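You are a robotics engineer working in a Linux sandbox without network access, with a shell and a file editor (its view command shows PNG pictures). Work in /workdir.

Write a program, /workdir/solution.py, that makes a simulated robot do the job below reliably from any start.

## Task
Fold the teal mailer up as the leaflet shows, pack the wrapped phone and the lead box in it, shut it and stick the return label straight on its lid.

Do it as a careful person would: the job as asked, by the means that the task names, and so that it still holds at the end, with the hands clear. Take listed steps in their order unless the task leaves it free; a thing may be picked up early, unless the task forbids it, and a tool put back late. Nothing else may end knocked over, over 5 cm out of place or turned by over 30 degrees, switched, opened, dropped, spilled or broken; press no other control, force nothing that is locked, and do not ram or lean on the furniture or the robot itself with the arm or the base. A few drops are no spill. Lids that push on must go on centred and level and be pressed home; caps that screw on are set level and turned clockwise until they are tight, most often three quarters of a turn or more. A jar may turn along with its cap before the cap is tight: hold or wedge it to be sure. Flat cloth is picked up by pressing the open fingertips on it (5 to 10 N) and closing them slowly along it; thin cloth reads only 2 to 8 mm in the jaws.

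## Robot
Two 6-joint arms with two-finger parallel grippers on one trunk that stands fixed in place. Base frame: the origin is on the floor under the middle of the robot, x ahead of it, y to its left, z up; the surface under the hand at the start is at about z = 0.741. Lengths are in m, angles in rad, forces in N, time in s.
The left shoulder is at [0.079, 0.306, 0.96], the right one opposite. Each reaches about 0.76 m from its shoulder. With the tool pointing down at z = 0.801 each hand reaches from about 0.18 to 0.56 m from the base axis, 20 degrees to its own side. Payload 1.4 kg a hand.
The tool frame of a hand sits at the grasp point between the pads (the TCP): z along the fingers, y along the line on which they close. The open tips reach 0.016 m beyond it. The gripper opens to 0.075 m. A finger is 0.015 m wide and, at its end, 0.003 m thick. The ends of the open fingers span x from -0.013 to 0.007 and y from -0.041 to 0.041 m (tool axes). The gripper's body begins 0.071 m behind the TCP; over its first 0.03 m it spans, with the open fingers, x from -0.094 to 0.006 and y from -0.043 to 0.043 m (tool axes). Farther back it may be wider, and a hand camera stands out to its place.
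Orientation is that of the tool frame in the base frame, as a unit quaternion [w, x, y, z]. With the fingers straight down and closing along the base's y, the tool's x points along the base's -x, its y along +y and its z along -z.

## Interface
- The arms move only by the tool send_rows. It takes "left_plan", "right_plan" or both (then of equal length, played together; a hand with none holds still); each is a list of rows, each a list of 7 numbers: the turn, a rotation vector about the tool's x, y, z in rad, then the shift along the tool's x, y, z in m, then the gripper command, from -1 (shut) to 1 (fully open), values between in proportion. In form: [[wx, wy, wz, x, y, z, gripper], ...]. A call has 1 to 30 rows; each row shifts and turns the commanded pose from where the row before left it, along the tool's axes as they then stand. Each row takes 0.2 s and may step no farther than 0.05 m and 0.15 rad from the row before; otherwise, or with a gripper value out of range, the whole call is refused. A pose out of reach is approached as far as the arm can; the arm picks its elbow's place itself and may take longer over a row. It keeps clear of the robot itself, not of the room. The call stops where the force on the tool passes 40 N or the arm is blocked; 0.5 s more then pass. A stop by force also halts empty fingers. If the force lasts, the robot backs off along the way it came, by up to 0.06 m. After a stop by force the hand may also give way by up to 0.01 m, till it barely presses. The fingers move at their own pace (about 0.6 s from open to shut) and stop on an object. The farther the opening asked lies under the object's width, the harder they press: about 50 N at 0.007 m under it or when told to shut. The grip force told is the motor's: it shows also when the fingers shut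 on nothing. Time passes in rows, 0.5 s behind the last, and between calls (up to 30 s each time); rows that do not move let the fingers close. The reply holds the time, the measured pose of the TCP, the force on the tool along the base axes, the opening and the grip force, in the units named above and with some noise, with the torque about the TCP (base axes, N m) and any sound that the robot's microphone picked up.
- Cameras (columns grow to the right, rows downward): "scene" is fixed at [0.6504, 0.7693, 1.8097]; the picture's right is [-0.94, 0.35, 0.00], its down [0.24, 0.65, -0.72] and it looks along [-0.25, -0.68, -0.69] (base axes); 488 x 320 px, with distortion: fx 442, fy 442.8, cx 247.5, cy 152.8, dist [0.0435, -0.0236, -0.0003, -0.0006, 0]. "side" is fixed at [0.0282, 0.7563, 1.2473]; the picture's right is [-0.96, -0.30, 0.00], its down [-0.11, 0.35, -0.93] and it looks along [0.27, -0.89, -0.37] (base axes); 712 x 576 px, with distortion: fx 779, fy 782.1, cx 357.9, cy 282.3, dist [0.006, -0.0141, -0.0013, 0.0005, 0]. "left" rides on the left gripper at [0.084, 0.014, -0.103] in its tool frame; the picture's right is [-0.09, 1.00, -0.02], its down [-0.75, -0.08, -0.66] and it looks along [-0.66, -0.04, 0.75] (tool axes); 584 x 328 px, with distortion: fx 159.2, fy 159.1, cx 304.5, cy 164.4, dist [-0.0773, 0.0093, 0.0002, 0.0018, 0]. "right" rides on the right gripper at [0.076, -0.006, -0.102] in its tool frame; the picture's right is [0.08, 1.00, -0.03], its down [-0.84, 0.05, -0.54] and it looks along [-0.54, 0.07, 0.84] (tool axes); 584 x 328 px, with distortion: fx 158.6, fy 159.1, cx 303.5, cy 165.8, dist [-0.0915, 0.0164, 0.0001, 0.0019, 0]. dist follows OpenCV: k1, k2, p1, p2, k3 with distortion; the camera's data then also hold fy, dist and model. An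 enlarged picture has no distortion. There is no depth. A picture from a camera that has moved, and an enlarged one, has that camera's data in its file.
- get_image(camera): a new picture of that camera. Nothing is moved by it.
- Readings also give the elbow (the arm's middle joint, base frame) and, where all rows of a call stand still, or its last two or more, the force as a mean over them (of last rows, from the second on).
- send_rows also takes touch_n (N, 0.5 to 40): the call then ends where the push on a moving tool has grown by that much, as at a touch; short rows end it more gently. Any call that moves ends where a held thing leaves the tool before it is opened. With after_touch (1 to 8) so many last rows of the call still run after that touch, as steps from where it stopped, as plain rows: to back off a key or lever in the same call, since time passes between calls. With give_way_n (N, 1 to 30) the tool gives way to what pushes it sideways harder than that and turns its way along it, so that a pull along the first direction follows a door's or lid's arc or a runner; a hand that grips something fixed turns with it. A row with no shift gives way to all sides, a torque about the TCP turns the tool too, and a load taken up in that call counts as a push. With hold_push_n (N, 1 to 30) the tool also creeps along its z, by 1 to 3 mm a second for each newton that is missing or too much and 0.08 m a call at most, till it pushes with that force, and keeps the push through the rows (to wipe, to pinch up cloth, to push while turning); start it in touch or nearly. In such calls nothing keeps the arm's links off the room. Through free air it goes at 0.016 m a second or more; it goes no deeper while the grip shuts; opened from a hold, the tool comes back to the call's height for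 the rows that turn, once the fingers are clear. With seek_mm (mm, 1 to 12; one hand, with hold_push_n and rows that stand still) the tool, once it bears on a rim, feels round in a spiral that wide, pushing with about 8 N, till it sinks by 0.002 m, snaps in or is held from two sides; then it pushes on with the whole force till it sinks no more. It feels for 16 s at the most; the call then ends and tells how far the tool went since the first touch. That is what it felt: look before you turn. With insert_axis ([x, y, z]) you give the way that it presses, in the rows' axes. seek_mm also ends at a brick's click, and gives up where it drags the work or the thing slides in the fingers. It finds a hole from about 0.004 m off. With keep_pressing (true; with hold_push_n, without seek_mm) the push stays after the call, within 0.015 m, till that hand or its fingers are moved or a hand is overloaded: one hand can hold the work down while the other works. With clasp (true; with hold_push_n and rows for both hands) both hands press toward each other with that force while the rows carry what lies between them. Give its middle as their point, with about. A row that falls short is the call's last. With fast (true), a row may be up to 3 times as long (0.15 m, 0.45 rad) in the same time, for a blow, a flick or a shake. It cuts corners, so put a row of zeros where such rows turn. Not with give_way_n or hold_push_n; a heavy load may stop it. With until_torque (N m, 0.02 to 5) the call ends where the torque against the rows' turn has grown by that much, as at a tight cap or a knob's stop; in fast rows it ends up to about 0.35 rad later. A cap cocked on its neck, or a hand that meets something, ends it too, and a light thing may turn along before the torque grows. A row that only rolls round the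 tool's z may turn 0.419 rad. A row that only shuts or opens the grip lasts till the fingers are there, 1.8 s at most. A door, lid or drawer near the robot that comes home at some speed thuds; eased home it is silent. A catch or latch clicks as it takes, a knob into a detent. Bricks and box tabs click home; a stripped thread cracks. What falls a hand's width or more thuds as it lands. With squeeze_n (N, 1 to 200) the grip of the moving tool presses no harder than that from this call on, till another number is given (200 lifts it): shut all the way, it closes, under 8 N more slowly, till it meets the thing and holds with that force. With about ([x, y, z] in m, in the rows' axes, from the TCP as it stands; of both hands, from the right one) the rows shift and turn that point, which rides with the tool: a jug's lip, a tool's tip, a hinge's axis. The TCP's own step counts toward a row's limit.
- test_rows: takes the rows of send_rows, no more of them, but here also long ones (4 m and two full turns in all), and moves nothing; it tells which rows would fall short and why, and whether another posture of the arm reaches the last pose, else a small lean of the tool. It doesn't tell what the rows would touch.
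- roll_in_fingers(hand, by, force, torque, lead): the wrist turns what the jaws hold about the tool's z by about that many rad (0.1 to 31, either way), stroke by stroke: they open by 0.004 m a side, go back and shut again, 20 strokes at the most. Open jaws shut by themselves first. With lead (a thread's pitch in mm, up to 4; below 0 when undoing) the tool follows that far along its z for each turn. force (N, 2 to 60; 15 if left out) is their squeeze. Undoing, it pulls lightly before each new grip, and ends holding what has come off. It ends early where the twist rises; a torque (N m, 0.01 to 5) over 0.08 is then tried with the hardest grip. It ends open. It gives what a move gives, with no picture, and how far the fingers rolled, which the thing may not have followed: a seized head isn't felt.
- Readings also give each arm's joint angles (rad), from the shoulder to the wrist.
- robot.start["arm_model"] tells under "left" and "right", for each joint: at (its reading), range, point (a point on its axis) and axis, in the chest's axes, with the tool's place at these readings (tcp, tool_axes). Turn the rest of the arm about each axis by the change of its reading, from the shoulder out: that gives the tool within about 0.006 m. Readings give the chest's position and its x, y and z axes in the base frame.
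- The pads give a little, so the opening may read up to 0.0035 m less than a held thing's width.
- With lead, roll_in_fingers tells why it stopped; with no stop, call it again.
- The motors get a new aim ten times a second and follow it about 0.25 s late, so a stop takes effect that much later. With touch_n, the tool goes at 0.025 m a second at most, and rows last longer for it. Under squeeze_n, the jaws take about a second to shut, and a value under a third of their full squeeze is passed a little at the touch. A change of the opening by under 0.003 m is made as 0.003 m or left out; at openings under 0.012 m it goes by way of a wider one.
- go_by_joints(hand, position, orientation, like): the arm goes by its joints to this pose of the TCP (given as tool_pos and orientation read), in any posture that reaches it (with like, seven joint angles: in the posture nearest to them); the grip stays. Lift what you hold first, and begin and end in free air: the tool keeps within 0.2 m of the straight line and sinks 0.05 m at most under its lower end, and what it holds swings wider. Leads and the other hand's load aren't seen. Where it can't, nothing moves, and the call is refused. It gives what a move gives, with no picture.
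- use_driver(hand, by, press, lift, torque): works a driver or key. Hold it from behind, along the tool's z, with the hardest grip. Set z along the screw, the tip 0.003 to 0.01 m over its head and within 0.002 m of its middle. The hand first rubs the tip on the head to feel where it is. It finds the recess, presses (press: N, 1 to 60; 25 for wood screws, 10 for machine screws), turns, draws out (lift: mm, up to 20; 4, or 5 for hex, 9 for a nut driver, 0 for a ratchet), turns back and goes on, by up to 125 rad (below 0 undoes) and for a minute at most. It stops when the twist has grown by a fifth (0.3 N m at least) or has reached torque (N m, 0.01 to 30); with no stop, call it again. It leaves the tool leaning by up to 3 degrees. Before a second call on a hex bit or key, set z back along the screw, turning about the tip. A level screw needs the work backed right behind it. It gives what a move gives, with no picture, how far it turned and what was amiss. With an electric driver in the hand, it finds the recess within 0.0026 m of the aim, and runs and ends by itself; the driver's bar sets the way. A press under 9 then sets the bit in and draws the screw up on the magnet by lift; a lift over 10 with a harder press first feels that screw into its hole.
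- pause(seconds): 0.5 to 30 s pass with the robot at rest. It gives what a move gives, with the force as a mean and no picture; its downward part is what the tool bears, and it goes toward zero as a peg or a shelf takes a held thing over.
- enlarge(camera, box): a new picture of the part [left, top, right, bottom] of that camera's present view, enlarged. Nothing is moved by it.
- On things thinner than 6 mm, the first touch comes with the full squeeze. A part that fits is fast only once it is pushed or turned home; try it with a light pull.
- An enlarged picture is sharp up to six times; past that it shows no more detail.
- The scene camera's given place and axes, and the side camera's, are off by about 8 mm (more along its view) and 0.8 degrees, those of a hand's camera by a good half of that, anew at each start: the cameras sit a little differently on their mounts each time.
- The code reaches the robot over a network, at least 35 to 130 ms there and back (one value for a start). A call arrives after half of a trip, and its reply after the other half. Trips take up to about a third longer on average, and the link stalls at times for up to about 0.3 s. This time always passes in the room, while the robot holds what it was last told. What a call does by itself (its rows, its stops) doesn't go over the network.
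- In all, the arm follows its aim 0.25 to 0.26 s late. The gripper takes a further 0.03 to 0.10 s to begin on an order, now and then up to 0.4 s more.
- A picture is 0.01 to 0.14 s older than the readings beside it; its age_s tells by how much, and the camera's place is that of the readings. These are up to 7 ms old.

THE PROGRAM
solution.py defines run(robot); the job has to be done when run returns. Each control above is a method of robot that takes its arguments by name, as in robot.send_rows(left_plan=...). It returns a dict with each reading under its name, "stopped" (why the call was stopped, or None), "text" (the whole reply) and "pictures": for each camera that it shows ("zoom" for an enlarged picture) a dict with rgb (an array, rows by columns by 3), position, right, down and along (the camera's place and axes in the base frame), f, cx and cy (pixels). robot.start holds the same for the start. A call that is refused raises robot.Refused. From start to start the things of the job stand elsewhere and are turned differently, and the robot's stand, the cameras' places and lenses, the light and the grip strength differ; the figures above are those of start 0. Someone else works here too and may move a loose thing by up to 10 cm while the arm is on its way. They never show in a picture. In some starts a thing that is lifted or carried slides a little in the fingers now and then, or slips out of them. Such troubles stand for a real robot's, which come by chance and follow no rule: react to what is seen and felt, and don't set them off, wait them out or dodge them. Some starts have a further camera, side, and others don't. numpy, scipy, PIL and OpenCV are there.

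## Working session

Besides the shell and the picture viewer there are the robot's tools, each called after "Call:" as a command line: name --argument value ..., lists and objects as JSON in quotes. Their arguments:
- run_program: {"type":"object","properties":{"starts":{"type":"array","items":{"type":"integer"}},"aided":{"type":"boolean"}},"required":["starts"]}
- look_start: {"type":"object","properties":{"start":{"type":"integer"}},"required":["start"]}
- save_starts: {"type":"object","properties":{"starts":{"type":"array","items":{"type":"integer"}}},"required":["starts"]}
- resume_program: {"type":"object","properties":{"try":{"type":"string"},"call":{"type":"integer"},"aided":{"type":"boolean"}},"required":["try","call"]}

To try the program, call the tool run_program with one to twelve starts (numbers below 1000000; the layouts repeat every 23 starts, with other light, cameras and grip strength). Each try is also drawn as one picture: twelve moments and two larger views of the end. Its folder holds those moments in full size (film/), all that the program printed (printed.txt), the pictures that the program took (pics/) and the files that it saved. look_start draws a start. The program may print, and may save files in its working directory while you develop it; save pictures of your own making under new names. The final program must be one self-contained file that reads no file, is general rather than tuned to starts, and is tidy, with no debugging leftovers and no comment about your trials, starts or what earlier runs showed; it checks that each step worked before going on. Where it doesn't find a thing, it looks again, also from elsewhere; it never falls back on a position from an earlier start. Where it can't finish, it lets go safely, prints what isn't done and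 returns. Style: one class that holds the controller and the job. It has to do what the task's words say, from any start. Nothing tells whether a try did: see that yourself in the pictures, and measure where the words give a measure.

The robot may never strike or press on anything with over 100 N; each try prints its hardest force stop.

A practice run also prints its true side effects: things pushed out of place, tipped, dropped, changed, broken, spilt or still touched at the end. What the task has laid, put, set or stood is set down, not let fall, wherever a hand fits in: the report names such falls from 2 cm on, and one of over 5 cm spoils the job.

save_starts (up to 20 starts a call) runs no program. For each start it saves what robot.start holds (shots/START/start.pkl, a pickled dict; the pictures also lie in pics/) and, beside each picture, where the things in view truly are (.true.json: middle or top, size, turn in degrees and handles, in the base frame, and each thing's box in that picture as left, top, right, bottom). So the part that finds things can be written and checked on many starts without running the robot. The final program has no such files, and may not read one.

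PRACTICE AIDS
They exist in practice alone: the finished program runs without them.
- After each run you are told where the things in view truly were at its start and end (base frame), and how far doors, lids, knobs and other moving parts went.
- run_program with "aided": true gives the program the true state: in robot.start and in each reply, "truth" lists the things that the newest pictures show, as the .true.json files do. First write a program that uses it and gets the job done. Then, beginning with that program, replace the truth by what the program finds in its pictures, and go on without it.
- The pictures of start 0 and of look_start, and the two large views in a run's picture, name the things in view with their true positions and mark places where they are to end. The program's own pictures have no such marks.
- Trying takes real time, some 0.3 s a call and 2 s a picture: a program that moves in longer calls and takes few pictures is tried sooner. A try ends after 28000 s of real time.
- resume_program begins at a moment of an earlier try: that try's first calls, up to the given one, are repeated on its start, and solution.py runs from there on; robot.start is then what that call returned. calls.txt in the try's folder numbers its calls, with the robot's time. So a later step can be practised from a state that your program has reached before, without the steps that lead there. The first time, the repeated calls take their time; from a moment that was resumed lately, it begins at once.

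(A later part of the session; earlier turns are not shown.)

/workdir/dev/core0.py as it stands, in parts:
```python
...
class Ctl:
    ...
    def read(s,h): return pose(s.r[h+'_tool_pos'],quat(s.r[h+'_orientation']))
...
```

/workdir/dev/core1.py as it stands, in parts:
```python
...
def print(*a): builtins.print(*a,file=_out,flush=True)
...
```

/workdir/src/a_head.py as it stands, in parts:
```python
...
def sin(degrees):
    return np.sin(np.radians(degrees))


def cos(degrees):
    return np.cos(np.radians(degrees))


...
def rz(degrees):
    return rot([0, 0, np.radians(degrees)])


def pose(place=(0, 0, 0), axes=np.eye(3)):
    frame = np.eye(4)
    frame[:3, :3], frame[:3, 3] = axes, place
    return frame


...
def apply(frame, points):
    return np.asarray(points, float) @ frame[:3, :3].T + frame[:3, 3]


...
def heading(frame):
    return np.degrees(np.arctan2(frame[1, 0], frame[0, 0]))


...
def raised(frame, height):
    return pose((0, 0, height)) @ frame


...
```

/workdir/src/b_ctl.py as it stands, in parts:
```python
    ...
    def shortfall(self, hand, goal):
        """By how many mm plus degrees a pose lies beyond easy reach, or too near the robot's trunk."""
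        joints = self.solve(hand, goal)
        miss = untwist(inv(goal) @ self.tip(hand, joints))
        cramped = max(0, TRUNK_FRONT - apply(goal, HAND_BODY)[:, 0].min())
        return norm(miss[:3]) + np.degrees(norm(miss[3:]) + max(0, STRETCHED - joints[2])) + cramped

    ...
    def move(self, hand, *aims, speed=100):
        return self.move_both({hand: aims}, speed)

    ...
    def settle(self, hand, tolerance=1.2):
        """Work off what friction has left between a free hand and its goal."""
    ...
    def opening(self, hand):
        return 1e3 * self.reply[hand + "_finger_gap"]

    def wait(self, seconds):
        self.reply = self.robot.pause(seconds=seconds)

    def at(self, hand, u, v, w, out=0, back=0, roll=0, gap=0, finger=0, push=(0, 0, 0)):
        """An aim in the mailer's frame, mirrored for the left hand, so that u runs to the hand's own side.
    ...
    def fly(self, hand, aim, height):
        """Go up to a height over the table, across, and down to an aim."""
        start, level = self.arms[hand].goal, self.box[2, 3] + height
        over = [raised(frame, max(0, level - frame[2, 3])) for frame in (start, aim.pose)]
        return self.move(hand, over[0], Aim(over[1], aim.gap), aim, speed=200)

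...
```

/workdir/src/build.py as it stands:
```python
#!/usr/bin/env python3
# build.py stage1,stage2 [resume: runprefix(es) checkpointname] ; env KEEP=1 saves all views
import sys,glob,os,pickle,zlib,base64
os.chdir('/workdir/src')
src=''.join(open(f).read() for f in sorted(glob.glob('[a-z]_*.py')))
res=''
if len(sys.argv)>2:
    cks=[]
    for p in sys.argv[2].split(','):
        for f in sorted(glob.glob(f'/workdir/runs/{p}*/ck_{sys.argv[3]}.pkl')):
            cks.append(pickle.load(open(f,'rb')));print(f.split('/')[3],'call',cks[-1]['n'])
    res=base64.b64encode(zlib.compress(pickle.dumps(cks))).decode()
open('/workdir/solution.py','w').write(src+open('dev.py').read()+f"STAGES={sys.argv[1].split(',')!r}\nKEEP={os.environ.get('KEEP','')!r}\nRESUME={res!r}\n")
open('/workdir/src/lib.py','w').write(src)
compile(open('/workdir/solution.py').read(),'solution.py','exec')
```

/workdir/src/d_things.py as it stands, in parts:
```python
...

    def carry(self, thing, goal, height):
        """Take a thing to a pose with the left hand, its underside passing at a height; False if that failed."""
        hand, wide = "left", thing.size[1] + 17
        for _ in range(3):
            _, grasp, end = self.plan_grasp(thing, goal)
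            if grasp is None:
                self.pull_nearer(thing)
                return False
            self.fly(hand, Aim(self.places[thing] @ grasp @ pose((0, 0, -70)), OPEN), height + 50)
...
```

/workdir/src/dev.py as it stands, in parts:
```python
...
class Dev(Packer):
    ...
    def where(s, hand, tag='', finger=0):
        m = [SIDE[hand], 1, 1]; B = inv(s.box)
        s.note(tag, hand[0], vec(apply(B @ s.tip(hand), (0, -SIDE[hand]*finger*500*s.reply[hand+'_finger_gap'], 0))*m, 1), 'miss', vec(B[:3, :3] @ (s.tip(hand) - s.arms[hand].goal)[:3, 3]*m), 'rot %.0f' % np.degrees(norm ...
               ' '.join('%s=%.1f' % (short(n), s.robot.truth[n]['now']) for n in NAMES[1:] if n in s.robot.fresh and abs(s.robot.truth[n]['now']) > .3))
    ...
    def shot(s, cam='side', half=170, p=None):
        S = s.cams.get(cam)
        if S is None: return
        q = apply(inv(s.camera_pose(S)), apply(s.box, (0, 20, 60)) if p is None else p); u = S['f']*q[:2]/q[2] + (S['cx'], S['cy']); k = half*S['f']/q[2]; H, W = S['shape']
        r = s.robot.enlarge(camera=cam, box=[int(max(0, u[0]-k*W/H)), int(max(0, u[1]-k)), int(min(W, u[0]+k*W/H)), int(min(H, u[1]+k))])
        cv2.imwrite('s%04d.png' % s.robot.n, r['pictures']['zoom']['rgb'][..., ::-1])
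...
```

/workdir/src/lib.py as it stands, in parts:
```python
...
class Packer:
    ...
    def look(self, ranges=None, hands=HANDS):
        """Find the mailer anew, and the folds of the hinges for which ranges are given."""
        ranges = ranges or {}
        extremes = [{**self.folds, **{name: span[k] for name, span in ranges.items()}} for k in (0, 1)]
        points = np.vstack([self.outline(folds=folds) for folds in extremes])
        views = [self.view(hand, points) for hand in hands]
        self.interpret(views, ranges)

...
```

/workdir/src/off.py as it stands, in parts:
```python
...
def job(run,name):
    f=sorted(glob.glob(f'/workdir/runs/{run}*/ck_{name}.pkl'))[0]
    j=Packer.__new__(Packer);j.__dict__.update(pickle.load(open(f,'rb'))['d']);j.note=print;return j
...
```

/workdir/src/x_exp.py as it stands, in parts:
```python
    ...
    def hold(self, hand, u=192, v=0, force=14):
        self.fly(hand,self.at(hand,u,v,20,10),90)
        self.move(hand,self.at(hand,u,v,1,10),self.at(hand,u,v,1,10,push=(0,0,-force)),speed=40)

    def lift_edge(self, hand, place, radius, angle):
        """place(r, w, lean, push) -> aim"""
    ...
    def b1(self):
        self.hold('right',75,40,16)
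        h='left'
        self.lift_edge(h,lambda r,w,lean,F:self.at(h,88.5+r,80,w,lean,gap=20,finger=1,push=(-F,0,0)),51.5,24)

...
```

```bash
cd /workdir; cat src/x_exp.py src/dev.py dev/L; cat src/off.py
```

```text
    def drag(self, goal):
        spots={h:self.at(h,110,0,1,15,0) for h in HANDS}
        for h in HANDS: self.fly(h,spots[h]._replace(pose=raised(spots[h].pose,20)),80)
        self.move_both({h:[spots[h],spots[h]._replace(push=(0,0,-3))] for h in HANDS},40)
        for h in HANDS:self.where(h,'down')
        shift=goal@inv(self.box)
        self.move_both({h:[Aim(shift@spots[h].pose,0,(0,0,-3))] for h in HANDS},40)
        for h in HANDS:self.where(h,'dragged')
        self.move_both({h:[self.arms[h].goal,raised(self.arms[h].goal,100)] for h in HANDS},100)
        self.box=goal
        self.look()

    def d1(self):
        self.report()
        self.drag(self.work)

    def hold(self, hand, u=192, v=0, force=14):
        self.fly(hand,self.at(hand,u,v,20,10),90)
        self.move(hand,self.at(hand,u,v,1,10),self.at(hand,u,v,1,10,push=(0,0,-force)),speed=40)

    def lift_edge(self, hand, place, radius, angle):
        """place(r, w, lean, push) -> aim"""
        self.fly(hand,place(radius+5,10,7,0),30);self.settle(hand)
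        self.move(hand,place(radius+5,-1.5,7,0),speed=25)
        self.move(hand,place(radius-3,-1.5,7,0),place(radius-3,-1.5,7,3),place(radius-3,-1.5,7,6),speed=15)
        self.where(hand,'pushed',1)
        arc=[place(radius*cos(a)-3,radius*sin(a),7-0.6*a,6) for a in np.linspace(0,angle,6)]
        self.move(hand,*arc,speed=12);self.where(hand,'lifted',1)
        a=angle
        self.move(hand,place(radius*cos(a)-3,radius*sin(a),7-0.6*a,3),place(radius*cos(a),radius*sin(a),7-0.6*a,0),place(radius+12,radius*sin(a),7,0),speed=30)
        self.where(hand,'released',1)

    def b1(self):
        self.hold('right',75,40,16)
        h='left'
        self.lift_edge(h,lambda r,w,lean,F:self.at(h,88.5+r,80,w,lean,gap=20,finger=1,push=(-F,0,0)),51.5,24)

    def b2(self):
        self.hold('right',192,10)
        h='left'
        self.fly(h,self.at(h,150,88,10,66,5),30);self.settle(h)
        self.move(h,self.at(h,148,88,1,66,5),self.at(h,98,88,3,66,5),speed=30);self.where(h,'in');self.shot()
        self.move(h,self.at(h,96,88,12,66,5),speed=30);self.where(h,'up')
        self.move(h,self.at(h,78,88,13,66,5),speed=30);self.where(h,'under');self.shot()
        def arc(a):
            r=np.interp(a,[30,90],[30,40])
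            return self.at(h,np.interp(a,[45,90],[78,68]),56+r*cos(a)+7*sin(a),r*sin(a)-3*cos(a),np.interp(a,[45,90],[66,58]),np.interp(a,[45,90],[5,0]))
        for a in (30,45,60,75,90,105,120,135,150):
            self.move(h,arc(a),speed=30);self.where(h,str(a))
            if a%30==0:self.shot()
        self.wait(3)
        self.move(h,*[arc(a) for a in (135,120,105,90,75,60)],speed=30);self.where(h,'back')
        self.move(h,self.at(h,170,90,40,50),self.at(h,170,0,100,25),speed=80);self.where(h,'away');self.shot()
        self.look({'back wall':(40,120)})

    def c1(self):
        self.report()
        self.work=pose((400,-25,self.box[2,3]),rz(-90))
        self.clear_away()



# ================================================================ development harness
import pickle, base64, zlib, time, sys, traceback
np.set_printoptions(suppress=True, linewidth=220, precision=1)
OUT = open('out.txt', 'w')
def vec(a, d=0): return '(' + ','.join('%.*f' % (d, x) for x in a) + ')'
def short(n): return ''.join(w[0] for w in n.split()) if 'wing' not in n else n[0]+'W'
STRICT = True
class Spy:
    def __init__(s, robot): s.r = robot; s.n = 0; s.truth = {}; s.fresh = set(); s.take(robot.start); s.t = robot.start['time_s']
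    def take(s, r, moved=True):
        if moved: s.fresh = set()
        for t in r.get('truth', []):
            n = t['name'].replace('teal mailer ', ''); s.truth[n] = t; s.fresh.add(n)
    def __getattr__(s, k):
        f = getattr(s.r, k)
        if k in ('start', 'Refused'): return f
        def g(**kw):
            r = f(**kw); s.n += 1; s.take(r, k not in ('enlarge', 'get_image', 'test_rows')); s.t = r.get('time_s', s.t)
            if k in ('send_rows', 'go_by_joints', 'pause'):
                extra = [l for l in r['text'].split('\n') if not l.startswith(('left_', 'right_', 'chest', 'time_s')) and 'joints allow' not in l and not l.startswith('stops so far')]
                if extra: print('  !! call', s.n, 't%.0f' % s.t, [a for a in kw if 'plan' in a], 'STOP' if r['stopped'] else '', ' '.join(extra)[:330], file=OUT, flush=True)
                if r['stopped'] and 'force on the tool' in r['text'] and STRICT: raise RuntimeError('force stop')
            return r
        return g
class Dev(Packer):
    saved = []
    def note(s, *a): print('[%d t%.0f c%.0f]' % (s.robot.n, s.robot.t, time.process_time()), *a, file=OUT, flush=True)
    def true_box(s):
        m = s.robot.truth['teal mailer']; return pose(1e3*np.array(m['centre']), rz(m['yaw']))
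    def report(s, tag=''):
        R = s.robot
        f = ' '.join('%s=%.0f%s' % (short(n), s.folds[n], '(%.0f)' % R.truth[n]['now'] if n in R.fresh else '') for n in NAMES[1:] if abs(s.folds[n]) > 2 or n in R.fresh and abs(R.truth[n]['now']) > 2)
        e = ''
        if 'teal mailer' in R.fresh:
            if not hasattr(s, 'G'): s.G = s.box[:3, 3] - s.true_box()[:3, 3]; s.note('gauge', s.G)
            e = 'err %s %.1f tilt %s' % ((s.box[:2, 3] - s.G[:2] - s.true_box()[:2, 3]).round(), heading(s.box) - heading(s.true_box()), R.truth['teal mailer']['tilt'])
        s.note(tag, s.box[:2, 3].round(), '%.1f' % heading(s.box), e, f)
    def interpret(s, views, ranges):
        before = dict(box=s.box, folds=dict(s.folds), ranges=ranges, n=s.robot.n, views=[(v.pose, v.f, v.centre, cv2.imencode('.png', v.rgb.round().astype(np.uint8))[1]) for v in views], truth={n: s.robot.truth[n] for n in s.robot.fresh})
        r = Packer.interpret(s, views, ranges)
        pickle.dump(dict(before, after=(s.box, s.folds)), open('look%04d.pkl' % s.robot.n, 'wb'))
        s.report('look %d %.2f' % (r.count, r.share)); return r
    def view(s, hand, points=None):
        v = Packer.view(s, hand, points)
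        if KEEP: pickle.dump(dict(view=(v.pose, v.f, v.centre, cv2.imencode('.png', v.rgb.round().astype(np.uint8))[1]), box=s.box, folds=s.folds, truth=s.robot.truth), open('view%04d.pkl' % s.robot.n, 'wb'))
        return v
    def where(s, hand, tag='', finger=0):
        m = [SIDE[hand], 1, 1]; B = inv(s.box)
        s.note(tag, hand[0], vec(apply(B @ s.tip(hand), (0, -SIDE[hand]*finger*500*s.reply[hand+'_finger_gap'], 0))*m, 1), 'miss', vec(B[:3, :3] @ (s.tip(hand) - s.arms[hand].goal)[:3, 3]*m), 'rot %.0f' % np.degrees(norm(untwist(inv(s.tip(hand)) @ s.arms[hand].goal)[3:])), 'F', vec(B[:3, :3] @ s.reply[hand+'_ft_force']*m), 'gap %.1f' % (1e3*s.reply[hand+'_finger_gap']),
               ' '.join('%s=%.1f' % (short(n), s.robot.truth[n]['now']) for n in NAMES[1:] if n in s.robot.fresh and abs(s.robot.truth[n]['now']) > .3))
    def pad(s, hand, finger=1): return apply(inv(s.box) @ s.tip(hand), (0, -SIDE[hand]*finger*500*s.reply[hand+'_finger_gap'], 0))*[SIDE[hand], 1, 1]
    def ang(s, n): return s.robot.truth[n]['now'] if n in s.robot.fresh else np.nan
    def things(s):
        s.note('things', *['%s %s %.0f err %s %.0f%s' % (t.name[:4], vec(p[:2, 3]), heading(p), vec(p[:2, 3] - s.G[:2] - 1e3*np.array(s.robot.truth[t.name]['centre'][:2])), wrap(heading(p) - s.robot.truth[t.name]['yaw'], 90), '' if t.name in s.robot.fresh else '?') for t, p in s.places.items() if t.name in s.robot.truth])
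    def shot(s, cam='side', half=170, p=None):
        S = s.cams.get(cam)
        if S is None: return
        q = apply(inv(s.camera_pose(S)), apply(s.box, (0, 20, 60)) if p is None else p); u = S['f']*q[:2]/q[2] + (S['cx'], S['cy']); k = half*S['f']/q[2]; H, W = S['shape']
        r = s.robot.enlarge(camera=cam, box=[int(max(0, u[0]-k*W/H)), int(max(0, u[1]-k)), int(min(W, u[0]+k*W/H)), int(min(H, u[1]+k))])
        cv2.imwrite('s%04d.png' % s.robot.n, r['pictures']['zoom']['rgb'][..., ::-1])
    def snap(s, hand, points=None):
        v = s.view(hand, points); cv2.imwrite('s%04d.png' % s.robot.n, np.uint8(v.rgb[::-1, ::-1, ::-1]))
    def checkpoint(s, name):
        d = {k: v for k, v in s.__dict__.items() if k not in ('robot', 'reply')}; d['places'] = {t.name: p for t, p in s.places.items()}
        pickle.dump(dict(d=d, n=s.robot.n, key=s.reply['left_joint angles']+s.reply['right_joint angles']), open('ck_%s.pkl' % name, 'wb')); s.note('== checkpoint', name, 'call', s.robot.n)
def run(robot):
    spy = Spy(robot); stages = STAGES
    if RESUME:
        key = np.array(robot.start['left_joint angles']+robot.start['right_joint angles'])
        ck = min(pickle.loads(zlib.decompress(base64.b64decode(RESUME))), key=lambda c: abs(key-c['key']).max())
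        job = Dev.__new__(Dev); job.__dict__.update(ck['d']); job.robot = spy; job.reply = robot.start; spy.n = ck['n']
        job.places = {t: ck['d']['places'][t.name] for t in (PHONE, LEAD_BOX, LABEL) if t.name in ck['d'].get('places', {})}
    else:
        job = Dev(spy); job.cams = {k: dict({a: b for a, b in v.items() if a != 'rgb'}, shape=v['rgb'].shape[:2]) for k, v in robot.start['pictures'].items()}
    try:
        for name in stages:
            getattr(job, name)(); job.wait(0.5); job.checkpoint(name)
    except Exception:
        job.note('FAILED', repr(sys.exc_info()[1]), [(f.name, f.lineno) for f in traceback.extract_tb(sys.exc_info()[2])][1:])
#!/usr/bin/env python3
# L [nlines] [cols] [width] [run prefix]: out.txt of the last run(s) and a montage of its s*.png
import sys,glob,os,cv2,numpy as np
a=sys.argv[1:]+[None]*4;n=int(a[0] or 60);cols=int(a[1] or 4);w=int(a[2] or 330)
pre=a[3] or os.path.basename(sorted(glob.glob('/workdir/runs/*'))[-1]).split('_')[0]+'_'
fs=[]
for d in sorted(glob.glob(f'/workdir/runs/{pre}*')):
    print('#',os.path.basename(d))
    if os.path.exists(d+'/out.txt') and n: print(''.join(l[:250].rstrip()+'\n' for l in open(d+'/out.txt').readlines()[-n:]),end='')
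    fs+=sorted(glob.glob(d+'/s[0-9]*.png'))
if fs:
    h=int(w*.72);M=np.zeros(((len(fs)+cols-1)//cols*h,min(cols,len(fs))*w,3),np.uint8)
    for k,f in enumerate(fs):
        i=cv2.imread(f);s=min(w/i.shape[1],h/i.shape[0]);i=cv2.resize(i,(int(i.shape[1]*s),int(i.shape[0]*s)),interpolation=cv2.INTER_AREA)
        for c,t in (((0,0,0),3),((0,255,255),1)): cv2.putText(i,f.split('start')[1].split('/')[0]+':'+f[-8:-4].lstrip('0'),(3,14),0,.45,c,t)
        M[k//cols*h:k//cols*h+i.shape[0],k%cols*w:k%cols*w+i.shape[1]]=i
    cv2.imwrite('/workdir/view/a.png',M[:1500])
import pickle,glob,sys,numpy as np,cv2
sys.path.insert(0,'/workdir/src')
from lib import *
np.set_printoptions(suppress=True, linewidth=220, precision=1)
def job(run,name):
    f=sorted(glob.glob(f'/workdir/runs/{run}*/ck_{name}.pkl'))[0]
    j=Packer.__new__(Packer);j.__dict__.update(pickle.load(open(f,'rb'))['d']);j.note=print;return j
def mkview(t):
    rgb=cv2.imdecode(t[3],1).astype(np.float32);return View(t[0],t[1],t[2],rgb,rgb@np.float32([-1.25,.5,.5]))
```

```bash
cd /workdir/src; grep -n "def holds" *.py; python3 - <<'E'
s=open('d_things.py').read()
if 'def holds' not in s:
    s=s.replace('''    def carry(self, thing, goal, height):''','''    def holds(self, hand, thing):
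        return abs(self.opening(hand) - thing.size[1]) < 11

    def carry(self, thing, goal, height):''')
open('d_things.py','w').write(s)
E
./build.py c1,d1 023_start14,030_start21 calibrate
```

```text
023_start14 call 56
030_start21 call 56
```

Call:
resume_program --try "023_start14" --call 56 --aided true

```text
start 14: the program ran to its end; ended at 142 s after 44 calls; force stops 0; side effects: none; picture: runs/031_start14/film.png
truly, at the start (base frame, m): teal mailer middle [0.36, -0.04, 0.737], turned -100.0 degrees; wrapped phone middle [0.601, 0.161, 0.744], turned -140.0 degrees; teal mailer inside top [0.364, -0.041, 0.738], turned -100.0 degrees; lead box middle [0.392, 0.243, 0.745], turned -154.0 degrees; return label middle [0.521, -0.296, 0.811], turned -110.0 degrees; teal mailer left front ear middle [0.297, 0.085, 0.737], turned to -0.0 degrees (shut 90.0, open 0.0); teal mailer right outer wall middle [0.339, -0.159, 0.737], turned to -0.0 degrees (shut 90.0, open 0.0); teal mailer right front ear middle [0.258, -0.137, 0.737], turned to -0.0 degrees (shut 90.0, open 0.0); teal mailer left wall top middle [0.386, 0.109, 0.737], turned to 0.0 degrees (shut 90.0, open 0.0); teal mailer right wall top middle [0.334, -0.189, 0.737], turned to 0.0 degrees (shut 90.0, open 0.0); teal mailer left outer wall middle [0.381, 0.078, 0.737], turned to -0.0 degrees (shut 90.0, open 0.0); teal mailer left inner wall middle [0.391, 0.139, 0.737], turned to 0.0 degrees (shut 90.0, open 0.0); teal mailer front wall middle [0.277, -0.026, 0.737], turned to 0.0 degrees (shut 90.0, open 0.0); teal mailer right inner wall middle [0.329, -0.22, 0.737], turned to 0.0 degrees (shut 90.0, open 0.0); teal mailer right back ear middle [0.423, -0.166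, 0.737], turned to 0.0 degrees (shut 90.0, open 0.0); teal mailer back wall middle [0.444, -0.055, 0.737], turned to -0.0 degrees (shut 90.0, open 0.0)
truly, at the end (base frame, m): teal mailer middle [0.388, -0.028, 0.737], turned -93.0 degrees; wrapped phone middle [0.4, 0.327, 0.744], turned 90.0 degrees; teal mailer inside top [0.392, -0.028, 0.738], turned -93.0 degrees; lead box middle [0.299, 0.332, 0.745], turned 89.0 degrees; return label middle [0.521, -0.296, 0.811], turned -110.0 degrees; teal mailer left outer wall middle [0.394, 0.092, 0.737], turned to -0.0 degrees (shut 90.0, open 0.0); teal mailer right outer wall middle [0.382, -0.148, 0.737], turned to -0.0 degrees (shut 90.0, open 0.0); teal mailer left wall top middle [0.396, 0.123, 0.737], turned to 0.1 degrees (shut 90.0, open 0.0); teal mailer right wall top middle [0.38, -0.179, 0.737], turned to 0.1 degrees (shut 90.0, open 0.0); teal mailer left inner wall middle [0.397, 0.154, 0.737], turned to -0.0 degrees (shut 90.0, open 0.0); teal mailer right back ear middle [0.466, -0.145, 0.737], turned to 0.0 degrees (shut 90.0, open 0.0); teal mailer right inner wall middle [0.379, -0.21, 0.737], turned to -0.0 degrees (shut 90.0, open 0.0); teal mailer left front ear middle [0.311, 0.089, 0.737], turned to 0.0 degrees (shut 90.0, open 0.0); teal mailer left back ear middle [0.477, 0.081, 0.737], turned to 0.0 degrees (shut 90.0, open 0.0); teal mailer right front ear middle [0.299, -0.136, 0.737], turned to 0.0 degrees (shut 90.0, open 0.0); teal mailer back wall middle [0.473, -0.032, 0.737], turned to -0.0 degrees (shut 90.0, open 0.0)
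truly, parts that move: teal mailer left front ear turns from 90 (shut) to 0 (open) degrees: -0 at the start, -0 to -0 on the way, 0 at the end; teal mailer right outer wall turns from 90 (shut) to 0 (open) degrees: -0 at the start, -0 to -0 on the way, -0 at the end; teal mailer right front ear turns from 90 (shut) to 0 (open) degrees: -0 at the start, -0 to -0 on the way, 0 at the end; teal mailer left wall top turns from 90 (shut) to 0 (open) degrees: 0 at the start, 0 to 0.1 on the way, 0.1 at the end; teal mailer right wall top turns from 90 (shut) to 0 (open) degrees: 0 at the start, 0 to 0.1 on the way, 0.1 at the end; teal mailer left outer wall turns from 90 (shut) to 0 (open) degrees: -0 at the start, -0 to -0 on the way, -0 at the end; teal mailer left inner wall turns from 90 (shut) to 0 (open) degrees: 0 at the start, 0 to 0 on the way, -0 at the end; teal mailer front wall turns from 90 (shut) to 0 (open) degrees: 0 at the start, 0 to 0 on the way, 0 at the end
```

```bash
cd /workdir; dev/L
```

```text
# 031_start14
[56 t66 c0] gauge [ 5.  -2.6 -2.4]
[56 t66 c0]  [365. -43.] -100.0 err [0. 0.] 0.0 tilt 0
[69 t87 c2] grasp lead box [  0.    0.  -15.    0.    3.1   0. ] 39.800000000000004
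[75 t98 c2] things lead (304,330) -92 err (0,0) -1 wrap (599,163) 40 err (-7,5) 0
[84 t114 c2] grasp wrapped phone [  0.    0.  -12.    0.    2.6   0. ] 57.7
[91 t126 c3] things lead (304,330) -92 err (0,0) -1 wrap (404,332) -90 err (-1,7) 0
[92 t128 c3] == checkpoint c1 call 92
[92 t128 c3]  [365. -43.] -100.0 err [0. 0.] 0.0 tilt 0
[95 t136 c3] down l (111.4,-2.0,2.0) miss (1,-2,1) rot 1 F (1,-1,6) gap 0.0
[95 t136 c3] down r (110.4,-3.0,1.0) miss (0,-3,0) rot 1 F (1,0,6) gap 0.0
[96 t138 c3] dragged l (129.3,9.5,0.5) miss (-2,-3,-0) rot 1 F (-1,4,3) gap 0.0
[96 t138 c3] dragged r (90.4,38.0,1.4) miss (5,-12,0) rot 3 F (1,-4,4) gap 0.0
[99 t141 c3] look 509 0.74 [394. -30.] -93.2 err [1. 1.] -0.2 tilt 0
[100 t142 c3] == checkpoint d1 call 100
```

Call:
resume_program --try "030_start21" --call 56 --aided true

```text
start 21: the program ran to its end; ended at 181 s after 64 calls; force stops 0; side effects: none; picture: runs/032_start21/film.png
truly, at the start (base frame, m): teal mailer middle [0.448, -0.014, 0.731], turned -89.0 degrees; wrapped phone middle [0.748, 0.244, 0.739], turned 77.0 degrees; teal mailer inside top [0.452, -0.014, 0.732], turned -89.0 degrees; lead box middle [0.568, 0.214, 0.74], turned 52.0 degrees; return label middle [0.58, -0.275, 0.805], turned -62.0 degrees; teal mailer right front ear middle [0.367, -0.128, 0.731], turned to -0.0 degrees (shut 90.0, open 0.0); teal mailer front wall middle [0.364, -0.015, 0.731], turned to 0.0 degrees (shut 90.0, open 0.0); teal mailer right outer wall middle [0.45, -0.134, 0.731], turned to -0.0 degrees (shut 90.0, open 0.0); teal mailer right wall top middle [0.451, -0.165, 0.731], turned to 0.0 degrees (shut 90.0, open 0.0); teal mailer right inner wall middle [0.451, -0.196, 0.731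], turned to 0.0 degrees (shut 90.0, open 0.0); teal mailer left front ear middle [0.363, 0.098, 0.731], turned to -0.0 degrees (shut 90.0, open 0.0); teal mailer right back ear middle [0.533, -0.126, 0.731], turned to 0.0 degrees (shut 90.0, open 0.0); teal mailer back wall middle [0.533, -0.013, 0.731], turned to -0.0 degrees (shut 90.0, open 0.0); teal mailer left outer wall middle [0.446, 0.106, 0.731], turned to -0.0 degrees (shut 90.0, open 0.0); teal mailer left wall top middle [0.446, 0.137, 0.731], turned to 0.0 degrees (shut 90.0, open 0.0); teal mailer left back ear middle [0.53, 0.1, 0.731], turned to 0.0 degrees (shut 90.0, open 0.0)
truly, at the end (base frame, m): teal mailer middle [0.412, -0.024, 0.731], turned -90.0 degrees; wrapped phone middle [0.478, 0.327, 0.739], turned -89.0 degrees; teal mailer inside top [0.416, -0.024, 0.732], turned -90.0 degrees; lead box middle [0.375, 0.327, 0.74], turned -89.0 degrees; return label middle [0.58, -0.275, 0.805], turned -62.0 degrees; teal mailer left outer wall middle [0.413, 0.096, 0.731], turned to -0.0 degrees (shut 90.0, open 0.0); teal mailer right outer wall middle [0.412, -0.144, 0.731], turned to -0.0 degrees (shut 90.0, open 0.0); teal mailer left wall top middle [0.413, 0.127, 0.731], turned to 0.0 degrees (shut 90.0, open 0.0); teal mailer right wall top middle [0.411, -0.175, 0.731], turned to 0.0 degrees (shut 90.0, open 0.0); teal mailer right inner wall middle [0.411, -0.206, 0.731], turned to 0.0 degrees (shut 90.0, open 0.0); teal mailer left inner wall middle [0.413, 0.158, 0.731], turned to 0.0 degrees (shut 90.0, open 0.0); teal mailer left front ear middle [0.329, 0.09, 0.731], turned to 0.0 degrees (shut 90.0, open 0.0); teal mailer right front ear middle [0.328, -0.137, 0.731], turned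 to 0.0 degrees (shut 90.0, open 0.0); teal mailer left back ear middle [0.496, 0.089, 0.731], turned to 0.0 degrees (shut 90.0, open 0.0); teal mailer right back ear middle [0.495, -0.137, 0.731], turned to 0.0 degrees (shut 90.0, open 0.0); teal mailer front wall middle [0.328, -0.024, 0.731], turned to 0.0 degrees (shut 90.0, open 0.0)
truly, parts that move: teal mailer right front ear turns from 90 (shut) to 0 (open) degrees: -0 at the start, -0 to -0 on the way, 0 at the end; teal mailer front wall turns from 90 (shut) to 0 (open) degrees: 0 at the start, 0 to 0 on the way, 0 at the end; teal mailer right outer wall turns from 90 (shut) to 0 (open) degrees: -0 at the start, -0 to -0 on the way, -0 at the end; teal mailer right wall top turns from 90 (shut) to 0 (open) degrees: 0 at the start, 0 to 0 on the way, 0 at the end; teal mailer right inner wall turns from 90 (shut) to 0 (open) degrees: 0 at the start, 0 to 0 on the way, 0 at the end; teal mailer left front ear turns from 90 (shut) to 0 (open) degrees: -0 at the start, -0 to -0 on the way, 0 at the end; teal mailer right back ear turns from 90 (shut) to 0 (open) degrees: 0 at the start, 0 to 0 on the way, 0 at the end; teal mailer back wall turns from 90 (shut) to 0 (open) degrees: -0 at the start, -0 to -0 on the way, -0 at the end
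```

```bash
cd /workdir; dev/L
```

```text
# 032_start21
[56 t65 c1] gauge [-1.3  1.1  0.1]
[56 t65 c1]  [447. -13.] -89.0 err [0. 0.] 0.0 tilt 0
[73 t91 c2] grasp lead box [  0.    0.  -15.    3.1   0.    0.4] 46.1
[81 t106 c2] things lead (371,330) -89 err (-3,2) 0 wrap (738,255) 77 err (-9,9) -0
[91 t136 c4] things lead (371,330) -89 err (-3,2) 0 wrap (616,266) 77 err (-6,6) -1
[100 t148 c5] grasp wrapped phone [ 0.   0.  -8.7  3.   0.   0. ] 59.0
[111 t165 c5] things lead (371,330) -89 err (-3,2) 0 wrap (474,330) -90 err (-3,1) -1
[112 t166 c5] == checkpoint c1 call 112
[112 t166 c5]  [447. -13.] -89.0 err [0. 0.] 0.0 tilt 0
[115 t175 c5] down l (105.4,-3.4,1.9) miss (-5,-3,1) rot 1 F (1,-0,5) gap 0.0
[115 t175 c5] down r (109.9,-4.8,-0.9) miss (-0,-5,-2) rot 1 F (-0,0,3) gap 0.0
[116 t177 c5] dragged l (96.3,-37.2,1.8) miss (-2,8,1) rot 2 F (0,4,3) gap 0.0
[116 t177 c5] dragged r (120.7,-44.4,-0.6) miss (-0,5,-2) rot 1 F (-1,4,1) gap 0.0
[119 t180 c5] look 434 0.58 [410. -23.] -90.2 err [-0. -0.] -0.2 tilt 0
[120 t181 c5] == checkpoint d1 call 120
```

View /workdir/runs/031_start14/film.png

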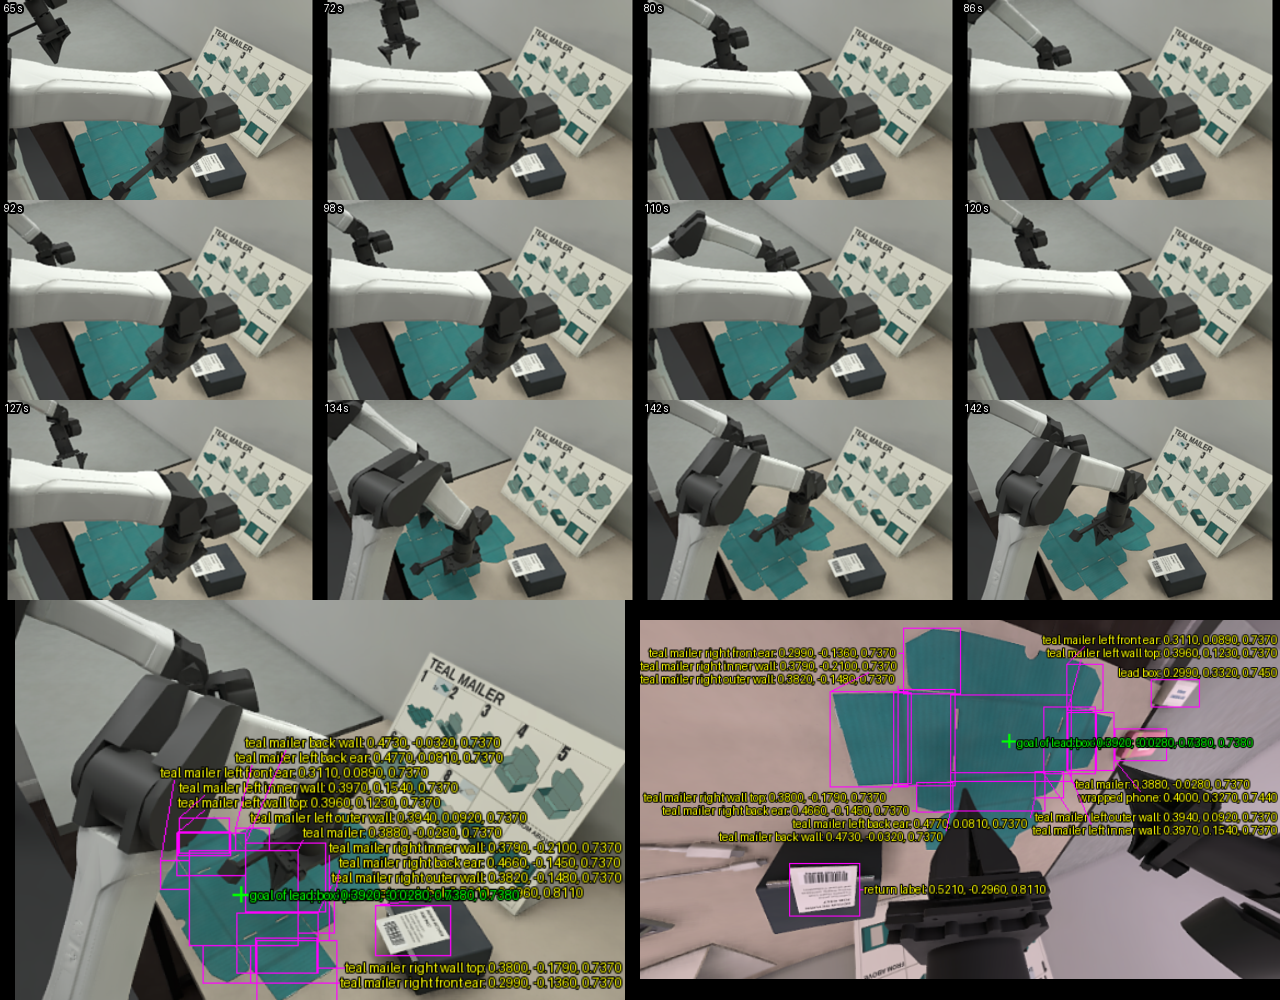

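```bash
cd /workdir/src; cat > /tmp/t.py <<'E'
from off import *
j=job('031_start14','d1')
print(j.box[:3,3],heading(j.box), j.arms['left'].limits)
for X in (320,360,400,440):
  j.box=pose((X,-25,j.box[2,3]),rz(-90))
  print(X,'wing',[(b,round(j.shortfall('left',j.at('left',137,172,0,7,b,gap=20,finger=1).pose))) for b in (0,10,20,30,40)],
   'hold',[(b,round(j.shortfall('right',j.at('right',60,172,0,15,b).pose))) for b in (0,10,20,30,40)])
  print('  under',[(b,round(j.shortfall('left',j.at('left',100,165,3,60,b).pose))) for b in (-10,0,10,20,30)],
   'behind',[(b,round(j.shortfall('left',j.at('left',70,62,55,55,b).pose))) for b in (-30,-20,-10,0,10)],
   'over',[(b,round(j.shortfall('left',j.at('left',70,10,30,50,b).pose))) for b in (-30,-20,-10,0,10)])
E
PYTHONPATH=. python3 /tmp/t.py
```

```text
Traceback (most recent call last):
  File "/tmp/t.py", line 1, in <module>
    from off import *
  File "/workdir/src/off.py", line 1, in <module>
    import pickle,glob,sys,numpy as np,cv2
ModuleNotFoundError: No module named 'cv2'
```

```bash
cd /workdir/src; echo $PYTHONPATH; cat > /workdir/dev/T <<'E'
#!/bin/bash
# run python from stdin with off.py loaded
cd /workdir/src; (echo "from off import *"; cat) > /workdir/src/tmp0.py; python3 tmp0.py
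E
chmod +x /workdir/dev/T; tail -n +2 /tmp/t.py | /workdir/dev/T
```

```text
[394.  -29.9 734.6] -93.15490990076702 [[-2.6 -1.5  0.  -1.5  0.  -2.1]
 [ 3.   2.1  3.1  1.5  3.1  2.1]]
320 wing [(0, 0), (10, 0), (20, 0), (30, 0), (40, 0)] hold [(0, 0), (10, 0), (20, 0), (30, 0), (40, 0)]
  under [(-10, 0), (0, 0), (10, 0), (20, 0), (30, 0)] behind [(-30, 0), (-20, 0), (-10, 0), (0, 0), (10, 0)] over [(-30, 0), (-20, 0), (-10, 0), (0, 0), (10, 0)]
360 wing [(0, 15), (10, 0), (20, 0), (30, 0), (40, 0)] hold [(0, 18), (10, 0), (20, 0), (30, 0), (40, 0)]
  under [(-10, 25), (0, 0), (10, 0), (20, 0), (30, 0)] behind [(-30, 6), (-20, 0), (-10, 0), (0, 0), (10, 0)] over [(-30, 0), (-20, 0), (-10, 0), (0, 0), (10, 0)]
400 wing [(0, 49), (10, 26), (20, 0), (30, 0), (40, 0)] hold [(0, 42), (10, 4), (20, 0), (30, 0), (40, 0)]
  under [(-10, 59), (0, 16), (10, 0), (20, 0), (30, 0)] behind [(-30, 20), (-20, 9), (-10, 0), (0, 0), (10, 0)] over [(-30, 3), (-20, 0), (-10, 0), (0, 0), (10, 0)]
440 wing [(0, 83), (10, 44), (20, 10), (30, 0), (40, 0)] hold [(0, 77), (10, 38), (20, 0), (30, 0), (40, 0)]
  under [(-10, 92), (0, 46), (10, 1), (20, 0), (30, 0)] behind [(-30, 54), (-20, 31), (-10, 2), (0, 0), (10, 0)] over [(-30, 18), (-20, 1), (-10, 0), (0, 0), (10, 0)]
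```

```bash
cd /workdir/src; python3 - <<'E'
s=open('x_exp.py').read()
a=s.index('    def hold(');b=s.index('    def lift_edge')
s=s[:a]+'''    def hold(self, hand, u, v, out, back, roll=0, force=14, gap=0, height=90):
        self.fly(hand,self.at(hand,u,v,20,out,back,roll,gap),height)
        self.move(hand,self.at(hand,u,v,2,out,back,roll,gap),self.at(hand,u,v,2,out,back,roll,gap,push=(0,0,-force)),speed=40)
        self.where(hand,'holds')

    def unhold(self, hand):
        goal=self.arms[hand].goal
        self.move(hand,goal,raised(goal,20),speed=60)

'''+s[b:]
a=s.index('    def b1(');b=s.index('    def c1')
s=s[:a]+'''    def w1(self):
        self.hold('right',60,175,15,25,force=16)
        h='left'
        self.lift_edge(h,lambda r,w,lean,F:self.at(h,82.5+r,178,w+2.5,lean,25,gap=20,finger=1,push=(-F,0,0)),49.8,28)
        self.shot(p=apply(self.box,(0,130,30)))
        self.unhold('right')

    def w2(self):
        self.hold('right',-25,-20,0,57,90,force=12)
        h='left'
        self.fly(h,self.at(h,145,172,10,58,20),30);self.settle(h)
        self.move(h,self.at(h,143,172,3,58,20),self.at(h,112,172,3,58,20),speed=30);self.where(h,'in');self.shot()
        def arc(a):
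            u,r,out,back=(np.interp(a,[10,25,45,70,90,120,150],x) for x in ([105,95,85,75,70,68,68],[108,98,82,68,58,50,48],[58,60,60,58,55,52,50],[20,15,8,0,-3,0,0]))
            return self.at(h,u,56+r*cos(a)+7*sin(a),r*sin(a)-3*cos(a),out,back)
        for a in (10,25,45,60,75,90,105,120,135,150):
            self.move(h,arc(a),speed=30);self.where(h,str(a))
            if a in(25,60,90,120,150):self.shot()
        self.wait(3);self.where('right')
        self.move(h,*[arc(a) for a in (135,120,105,90,75)],speed=30);self.where(h,'back')
        self.move(h,self.at(h,170,85,70,55),self.at(h,180,-20,100,25,20),speed=80);self.where(h,'away');self.shot()
        self.unhold('right')
        self.fly('right',self.at('right',180,-20,100,25,20),100)
        self.look({'back wall':(40,120)})

'''+s[b:]
open('x_exp.py','w').write(s)
E
./build.py w1,w2 031_start14 d1
```

```text
031_start14 call 100
```

Call:
resume_program --try "031_start14" --call 100 --aided true

```text
start 14: the program ran to its end; ended at 216 s after 47 calls; force stops 0; side effects: none; picture: runs/033_start14/film.png
truly, at the start (base frame, m): teal mailer middle [0.36, -0.04, 0.737], turned -100.0 degrees; wrapped phone middle [0.601, 0.161, 0.744], turned -140.0 degrees; teal mailer inside top [0.364, -0.041, 0.738], turned -100.0 degrees; lead box middle [0.392, 0.243, 0.745], turned -154.0 degrees; return label middle [0.521, -0.296, 0.811], turned -110.0 degrees; teal mailer left front ear middle [0.297, 0.085, 0.737], turned to -0.0 degrees (shut 90.0, open 0.0); teal mailer right outer wall middle [0.339, -0.159, 0.737], turned to -0.0 degrees (shut 90.0, open 0.0); teal mailer right front ear middle [0.258, -0.137, 0.737], turned to -0.0 degrees (shut 90.0, open 0.0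); teal mailer left wall top middle [0.386, 0.109, 0.737], turned to 0.0 degrees (shut 90.0, open 0.0); teal mailer right wall top middle [0.334, -0.189, 0.737], turned to 0.0 degrees (shut 90.0, open 0.0); teal mailer left outer wall middle [0.381, 0.078, 0.737], turned to -0.0 degrees (shut 90.0, open 0.0); teal mailer left inner wall middle [0.391, 0.139, 0.737], turned to 0.0 degrees (shut 90.0, open 0.0); teal mailer front wall middle [0.277, -0.026, 0.737], turned to 0.0 degrees (shut 90.0, open 0.0); teal mailer right inner wall middle [0.329, -0.22, 0.737], turned to 0.0 degrees (shut 90.0, open 0.0); teal mailer right back ear middle [0.423, -0.166, 0.737], turned to 0.0 degrees (shut 90.0, open 0.0); teal mailer back wall middle [0.444, -0.055, 0.737], turned to -0.0 degrees (shut 90.0, open 0.0)
truly, at the end (base frame, m): teal mailer middle [0.387, -0.03, 0.737], turned -96.0 degrees; wrapped phone middle [0.4, 0.327, 0.744], turned 90.0 degrees; teal mailer inside top [0.39, -0.03, 0.738], turned -96.0 degrees; lead box middle [0.299, 0.332, 0.745], turned 89.0 degrees; return label middle [0.521, -0.296, 0.811], turned -110.0 degrees; teal mailer left inner wall middle [0.405, 0.152, 0.737], turned to -0.0 degrees (shut 90.0, open 0.0); teal mailer left wall top middle [0.401, 0.121, 0.737], turned to 0.1 degrees (shut 90.0, open 0.0); teal mailer right inner wall middle [0.368, -0.211, 0.737], turned to -0.0 degrees (shut 90.0, open 0.0); teal mailer right wall top middle [0.372, -0.18, 0.737], turned to 0.1 degrees (shut 90.0, open 0.0); teal mailer left outer wall middle [0.398, 0.09, 0.737], turned to 0.0 degrees (shut 90.0, open 0.0); teal mailer right outer wall middle [0.375, -0.149, 0.737], turned to 0.0 degrees (shut 90.0, open 0.0); teal mailer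 left front ear middle [0.315, 0.091, 0.737], turned to 0.0 degrees (shut 90.0, open 0.0); teal mailer right front ear middle [0.292, -0.134, 0.737], turned to 0.0 degrees (shut 90.0, open 0.0); teal mailer right back ear middle [0.458, -0.15, 0.737], turned to 0.1 degrees (shut 90.0, open 0.0); teal mailer left back ear middle [0.481, 0.075, 0.737], turned to 0.0 degrees (shut 90.0, open 0.0); teal mailer front wall middle [0.302, -0.021, 0.737], turned to 0.0 degrees (shut 90.0, open 0.0)
truly, parts that move: teal mailer left front ear turns from 90 (shut) to 0 (open) degrees: -0 at the start, -0 to -0 on the way, 0 at the end; teal mailer right outer wall turns from 90 (shut) to 0 (open) degrees: -0 at the start, -0 to -0 on the way, 0 at the end; teal mailer right front ear turns from 90 (shut) to 0 (open) degrees: -0 at the start, -0 to -0 on the way, 0 at the end; teal mailer left wall top turns from 90 (shut) to 0 (open) degrees: 0 at the start, 0 to 0.1 on the way, 0.1 at the end; teal mailer right wall top turns from 90 (shut) to 0 (open) degrees: 0 at the start, 0 to 0.1 on the way, 0.1 at the end; teal mailer left outer wall turns from 90 (shut) to 0 (open) degrees: -0 at the start, -0 to -0 on the way, 0 at the end; teal mailer left inner wall turns from 90 (shut) to 0 (open) degrees: 0 at the start, 0 to 0 on the way, -0 at the end; teal mailer front wall turns from 90 (shut) to 0 (open) degrees: 0 at the start, 0 to 0 on the way, 0 at the end
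```

```bash
cd /workdir; dev/L
```

```text
# 033_start14
[102 t147 c0] holds r (61.8,170.5,-0.0) miss (2,-5,-2) rot 1 F (3,-3,19) gap 0.0
[109 t156 c0] pushed l (128.3,178.7,2.9) miss (-1,1,2) rot 0 F (8,-4,1) gap 20.5
[110 t159 c0] lifted l (77.7,181.0,32.4) miss (-46,2,8) rot 8 F (4,-8,-0) gap 20.0
[111 t161 c0] released l (146.0,174.3,16.8) miss (2,-4,-9) rot 1 F (-2,6,-2) gap 20.0
[114 t164 c1] == checkpoint w1 call 114
  !! call 116 t171 ['right_plan']  right hand out of reach, approached as far as the arm can: row 6 (row 6: the arm would meet the robot's body; short by 0.015 m and 0.052 rad)
[116 t171 c1] holds r (-26.9,-22.4,1.0) miss (-2,-2,-1) rot 0 F (2,-1,10) gap 0.0
[122 t181 c1] in l (112.1,173.2,5.3) miss (0,1,2) rot 0 F (-0,-1,2) gap 0.0
[124 t182 c1] 10 l (105.0,162.5,8.4) miss (-0,-1,-7) rot 0 F (-1,4,-2) gap 0.0
[125 t184 c1] 25 l (95.1,145.9,30.6) miss (0,-2,-8) rot 0 F (1,-1,-2) gap 0.0
[127 t186 c1] 45 l (86.2,116.3,47.3) miss (1,-3,-9) rot 1 F (0,0,-2) gap 0.0
[128 t188 c1] 60 l (80.9,97.8,56.2) miss (2,-1,-6) rot 1 F (1,-1,-1) gap 0.0
[130 t189 c1] 75 l (75.8,77.3,56.4) miss (2,-2,-6) rot 1 F (0,-1,-2) gap 0.0
[131 t191 c1] 90 l (72.2,59.6,49.7) miss (2,-3,-8) rot 1 F (0,3,-1) gap 0.0
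[133 t192 c1] 105 l (70.5,45.2,46.7) miss (2,-4,-6) rot 1 F (0,4,-1) gap 0.0
[134 t194 c1] 120 l (69.6,33.3,39.7) miss (2,-4,-5) rot 1 F (1,4,-1) gap 0.0
[136 t195 c1] 135 l (69.5,23.2,32.0) miss (2,-3,-5) rot 1 F (1,4,-1) gap 0.0
[137 t197 c1] 150 l (69.2,15.4,21.9) miss (1,-3,-5) rot 1 F (1,4,-2) gap 0.0
[139 t200 c1]  r (-26.4,-22.5,1.0) miss (-1,-3,-1) rot 0 F (2,-0,10) gap 0.0
[140 t204 c1] back l (73.7,79.8,61.6) miss (-0,0,-1) rot 0 F (-1,-4,2) gap 0.0
[141 t208 c1] away l (180.7,-21.7,98.3) miss (1,-2,-2) rot 0 F (1,3,-1) gap 0.0
[146 t215 c1] look 291 0.46 [391. -32.] -95.7 err [-1.  1.] 0.3 tilt 0 bw=39
[147 t216 c1] == checkpoint w2 call 147
```

View /workdir/view/a.png

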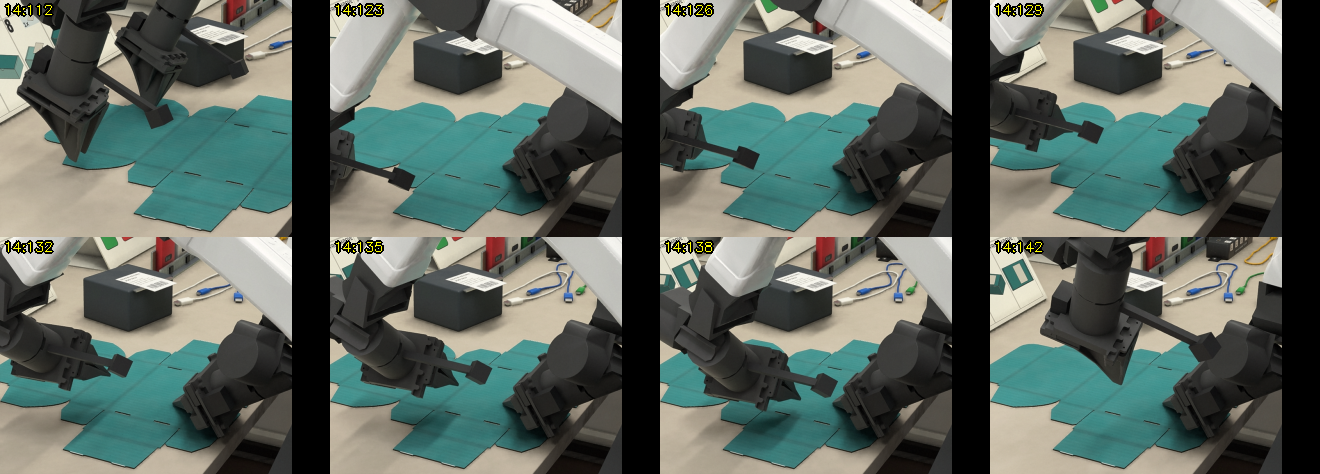

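```bash
cd /workdir/src; python3 - <<'E'
s=open('x_exp.py').read()
s=s.replace('''        self.move(hand,*arc,speed=12);self.where(hand,'lifted',1)
''','''        for aim in arc:
            self.move(hand,aim,speed=12);self.shot(half=45,p=aim.pose[:3,3]);self.where(hand,'lifted',1)
''').replace("np.linspace(0,angle,6)","np.linspace(0,angle,8)")
open('x_exp.py','w').write(s)
E
./build.py w1 031_start14 d1
```

```text
031_start14 call 100
```

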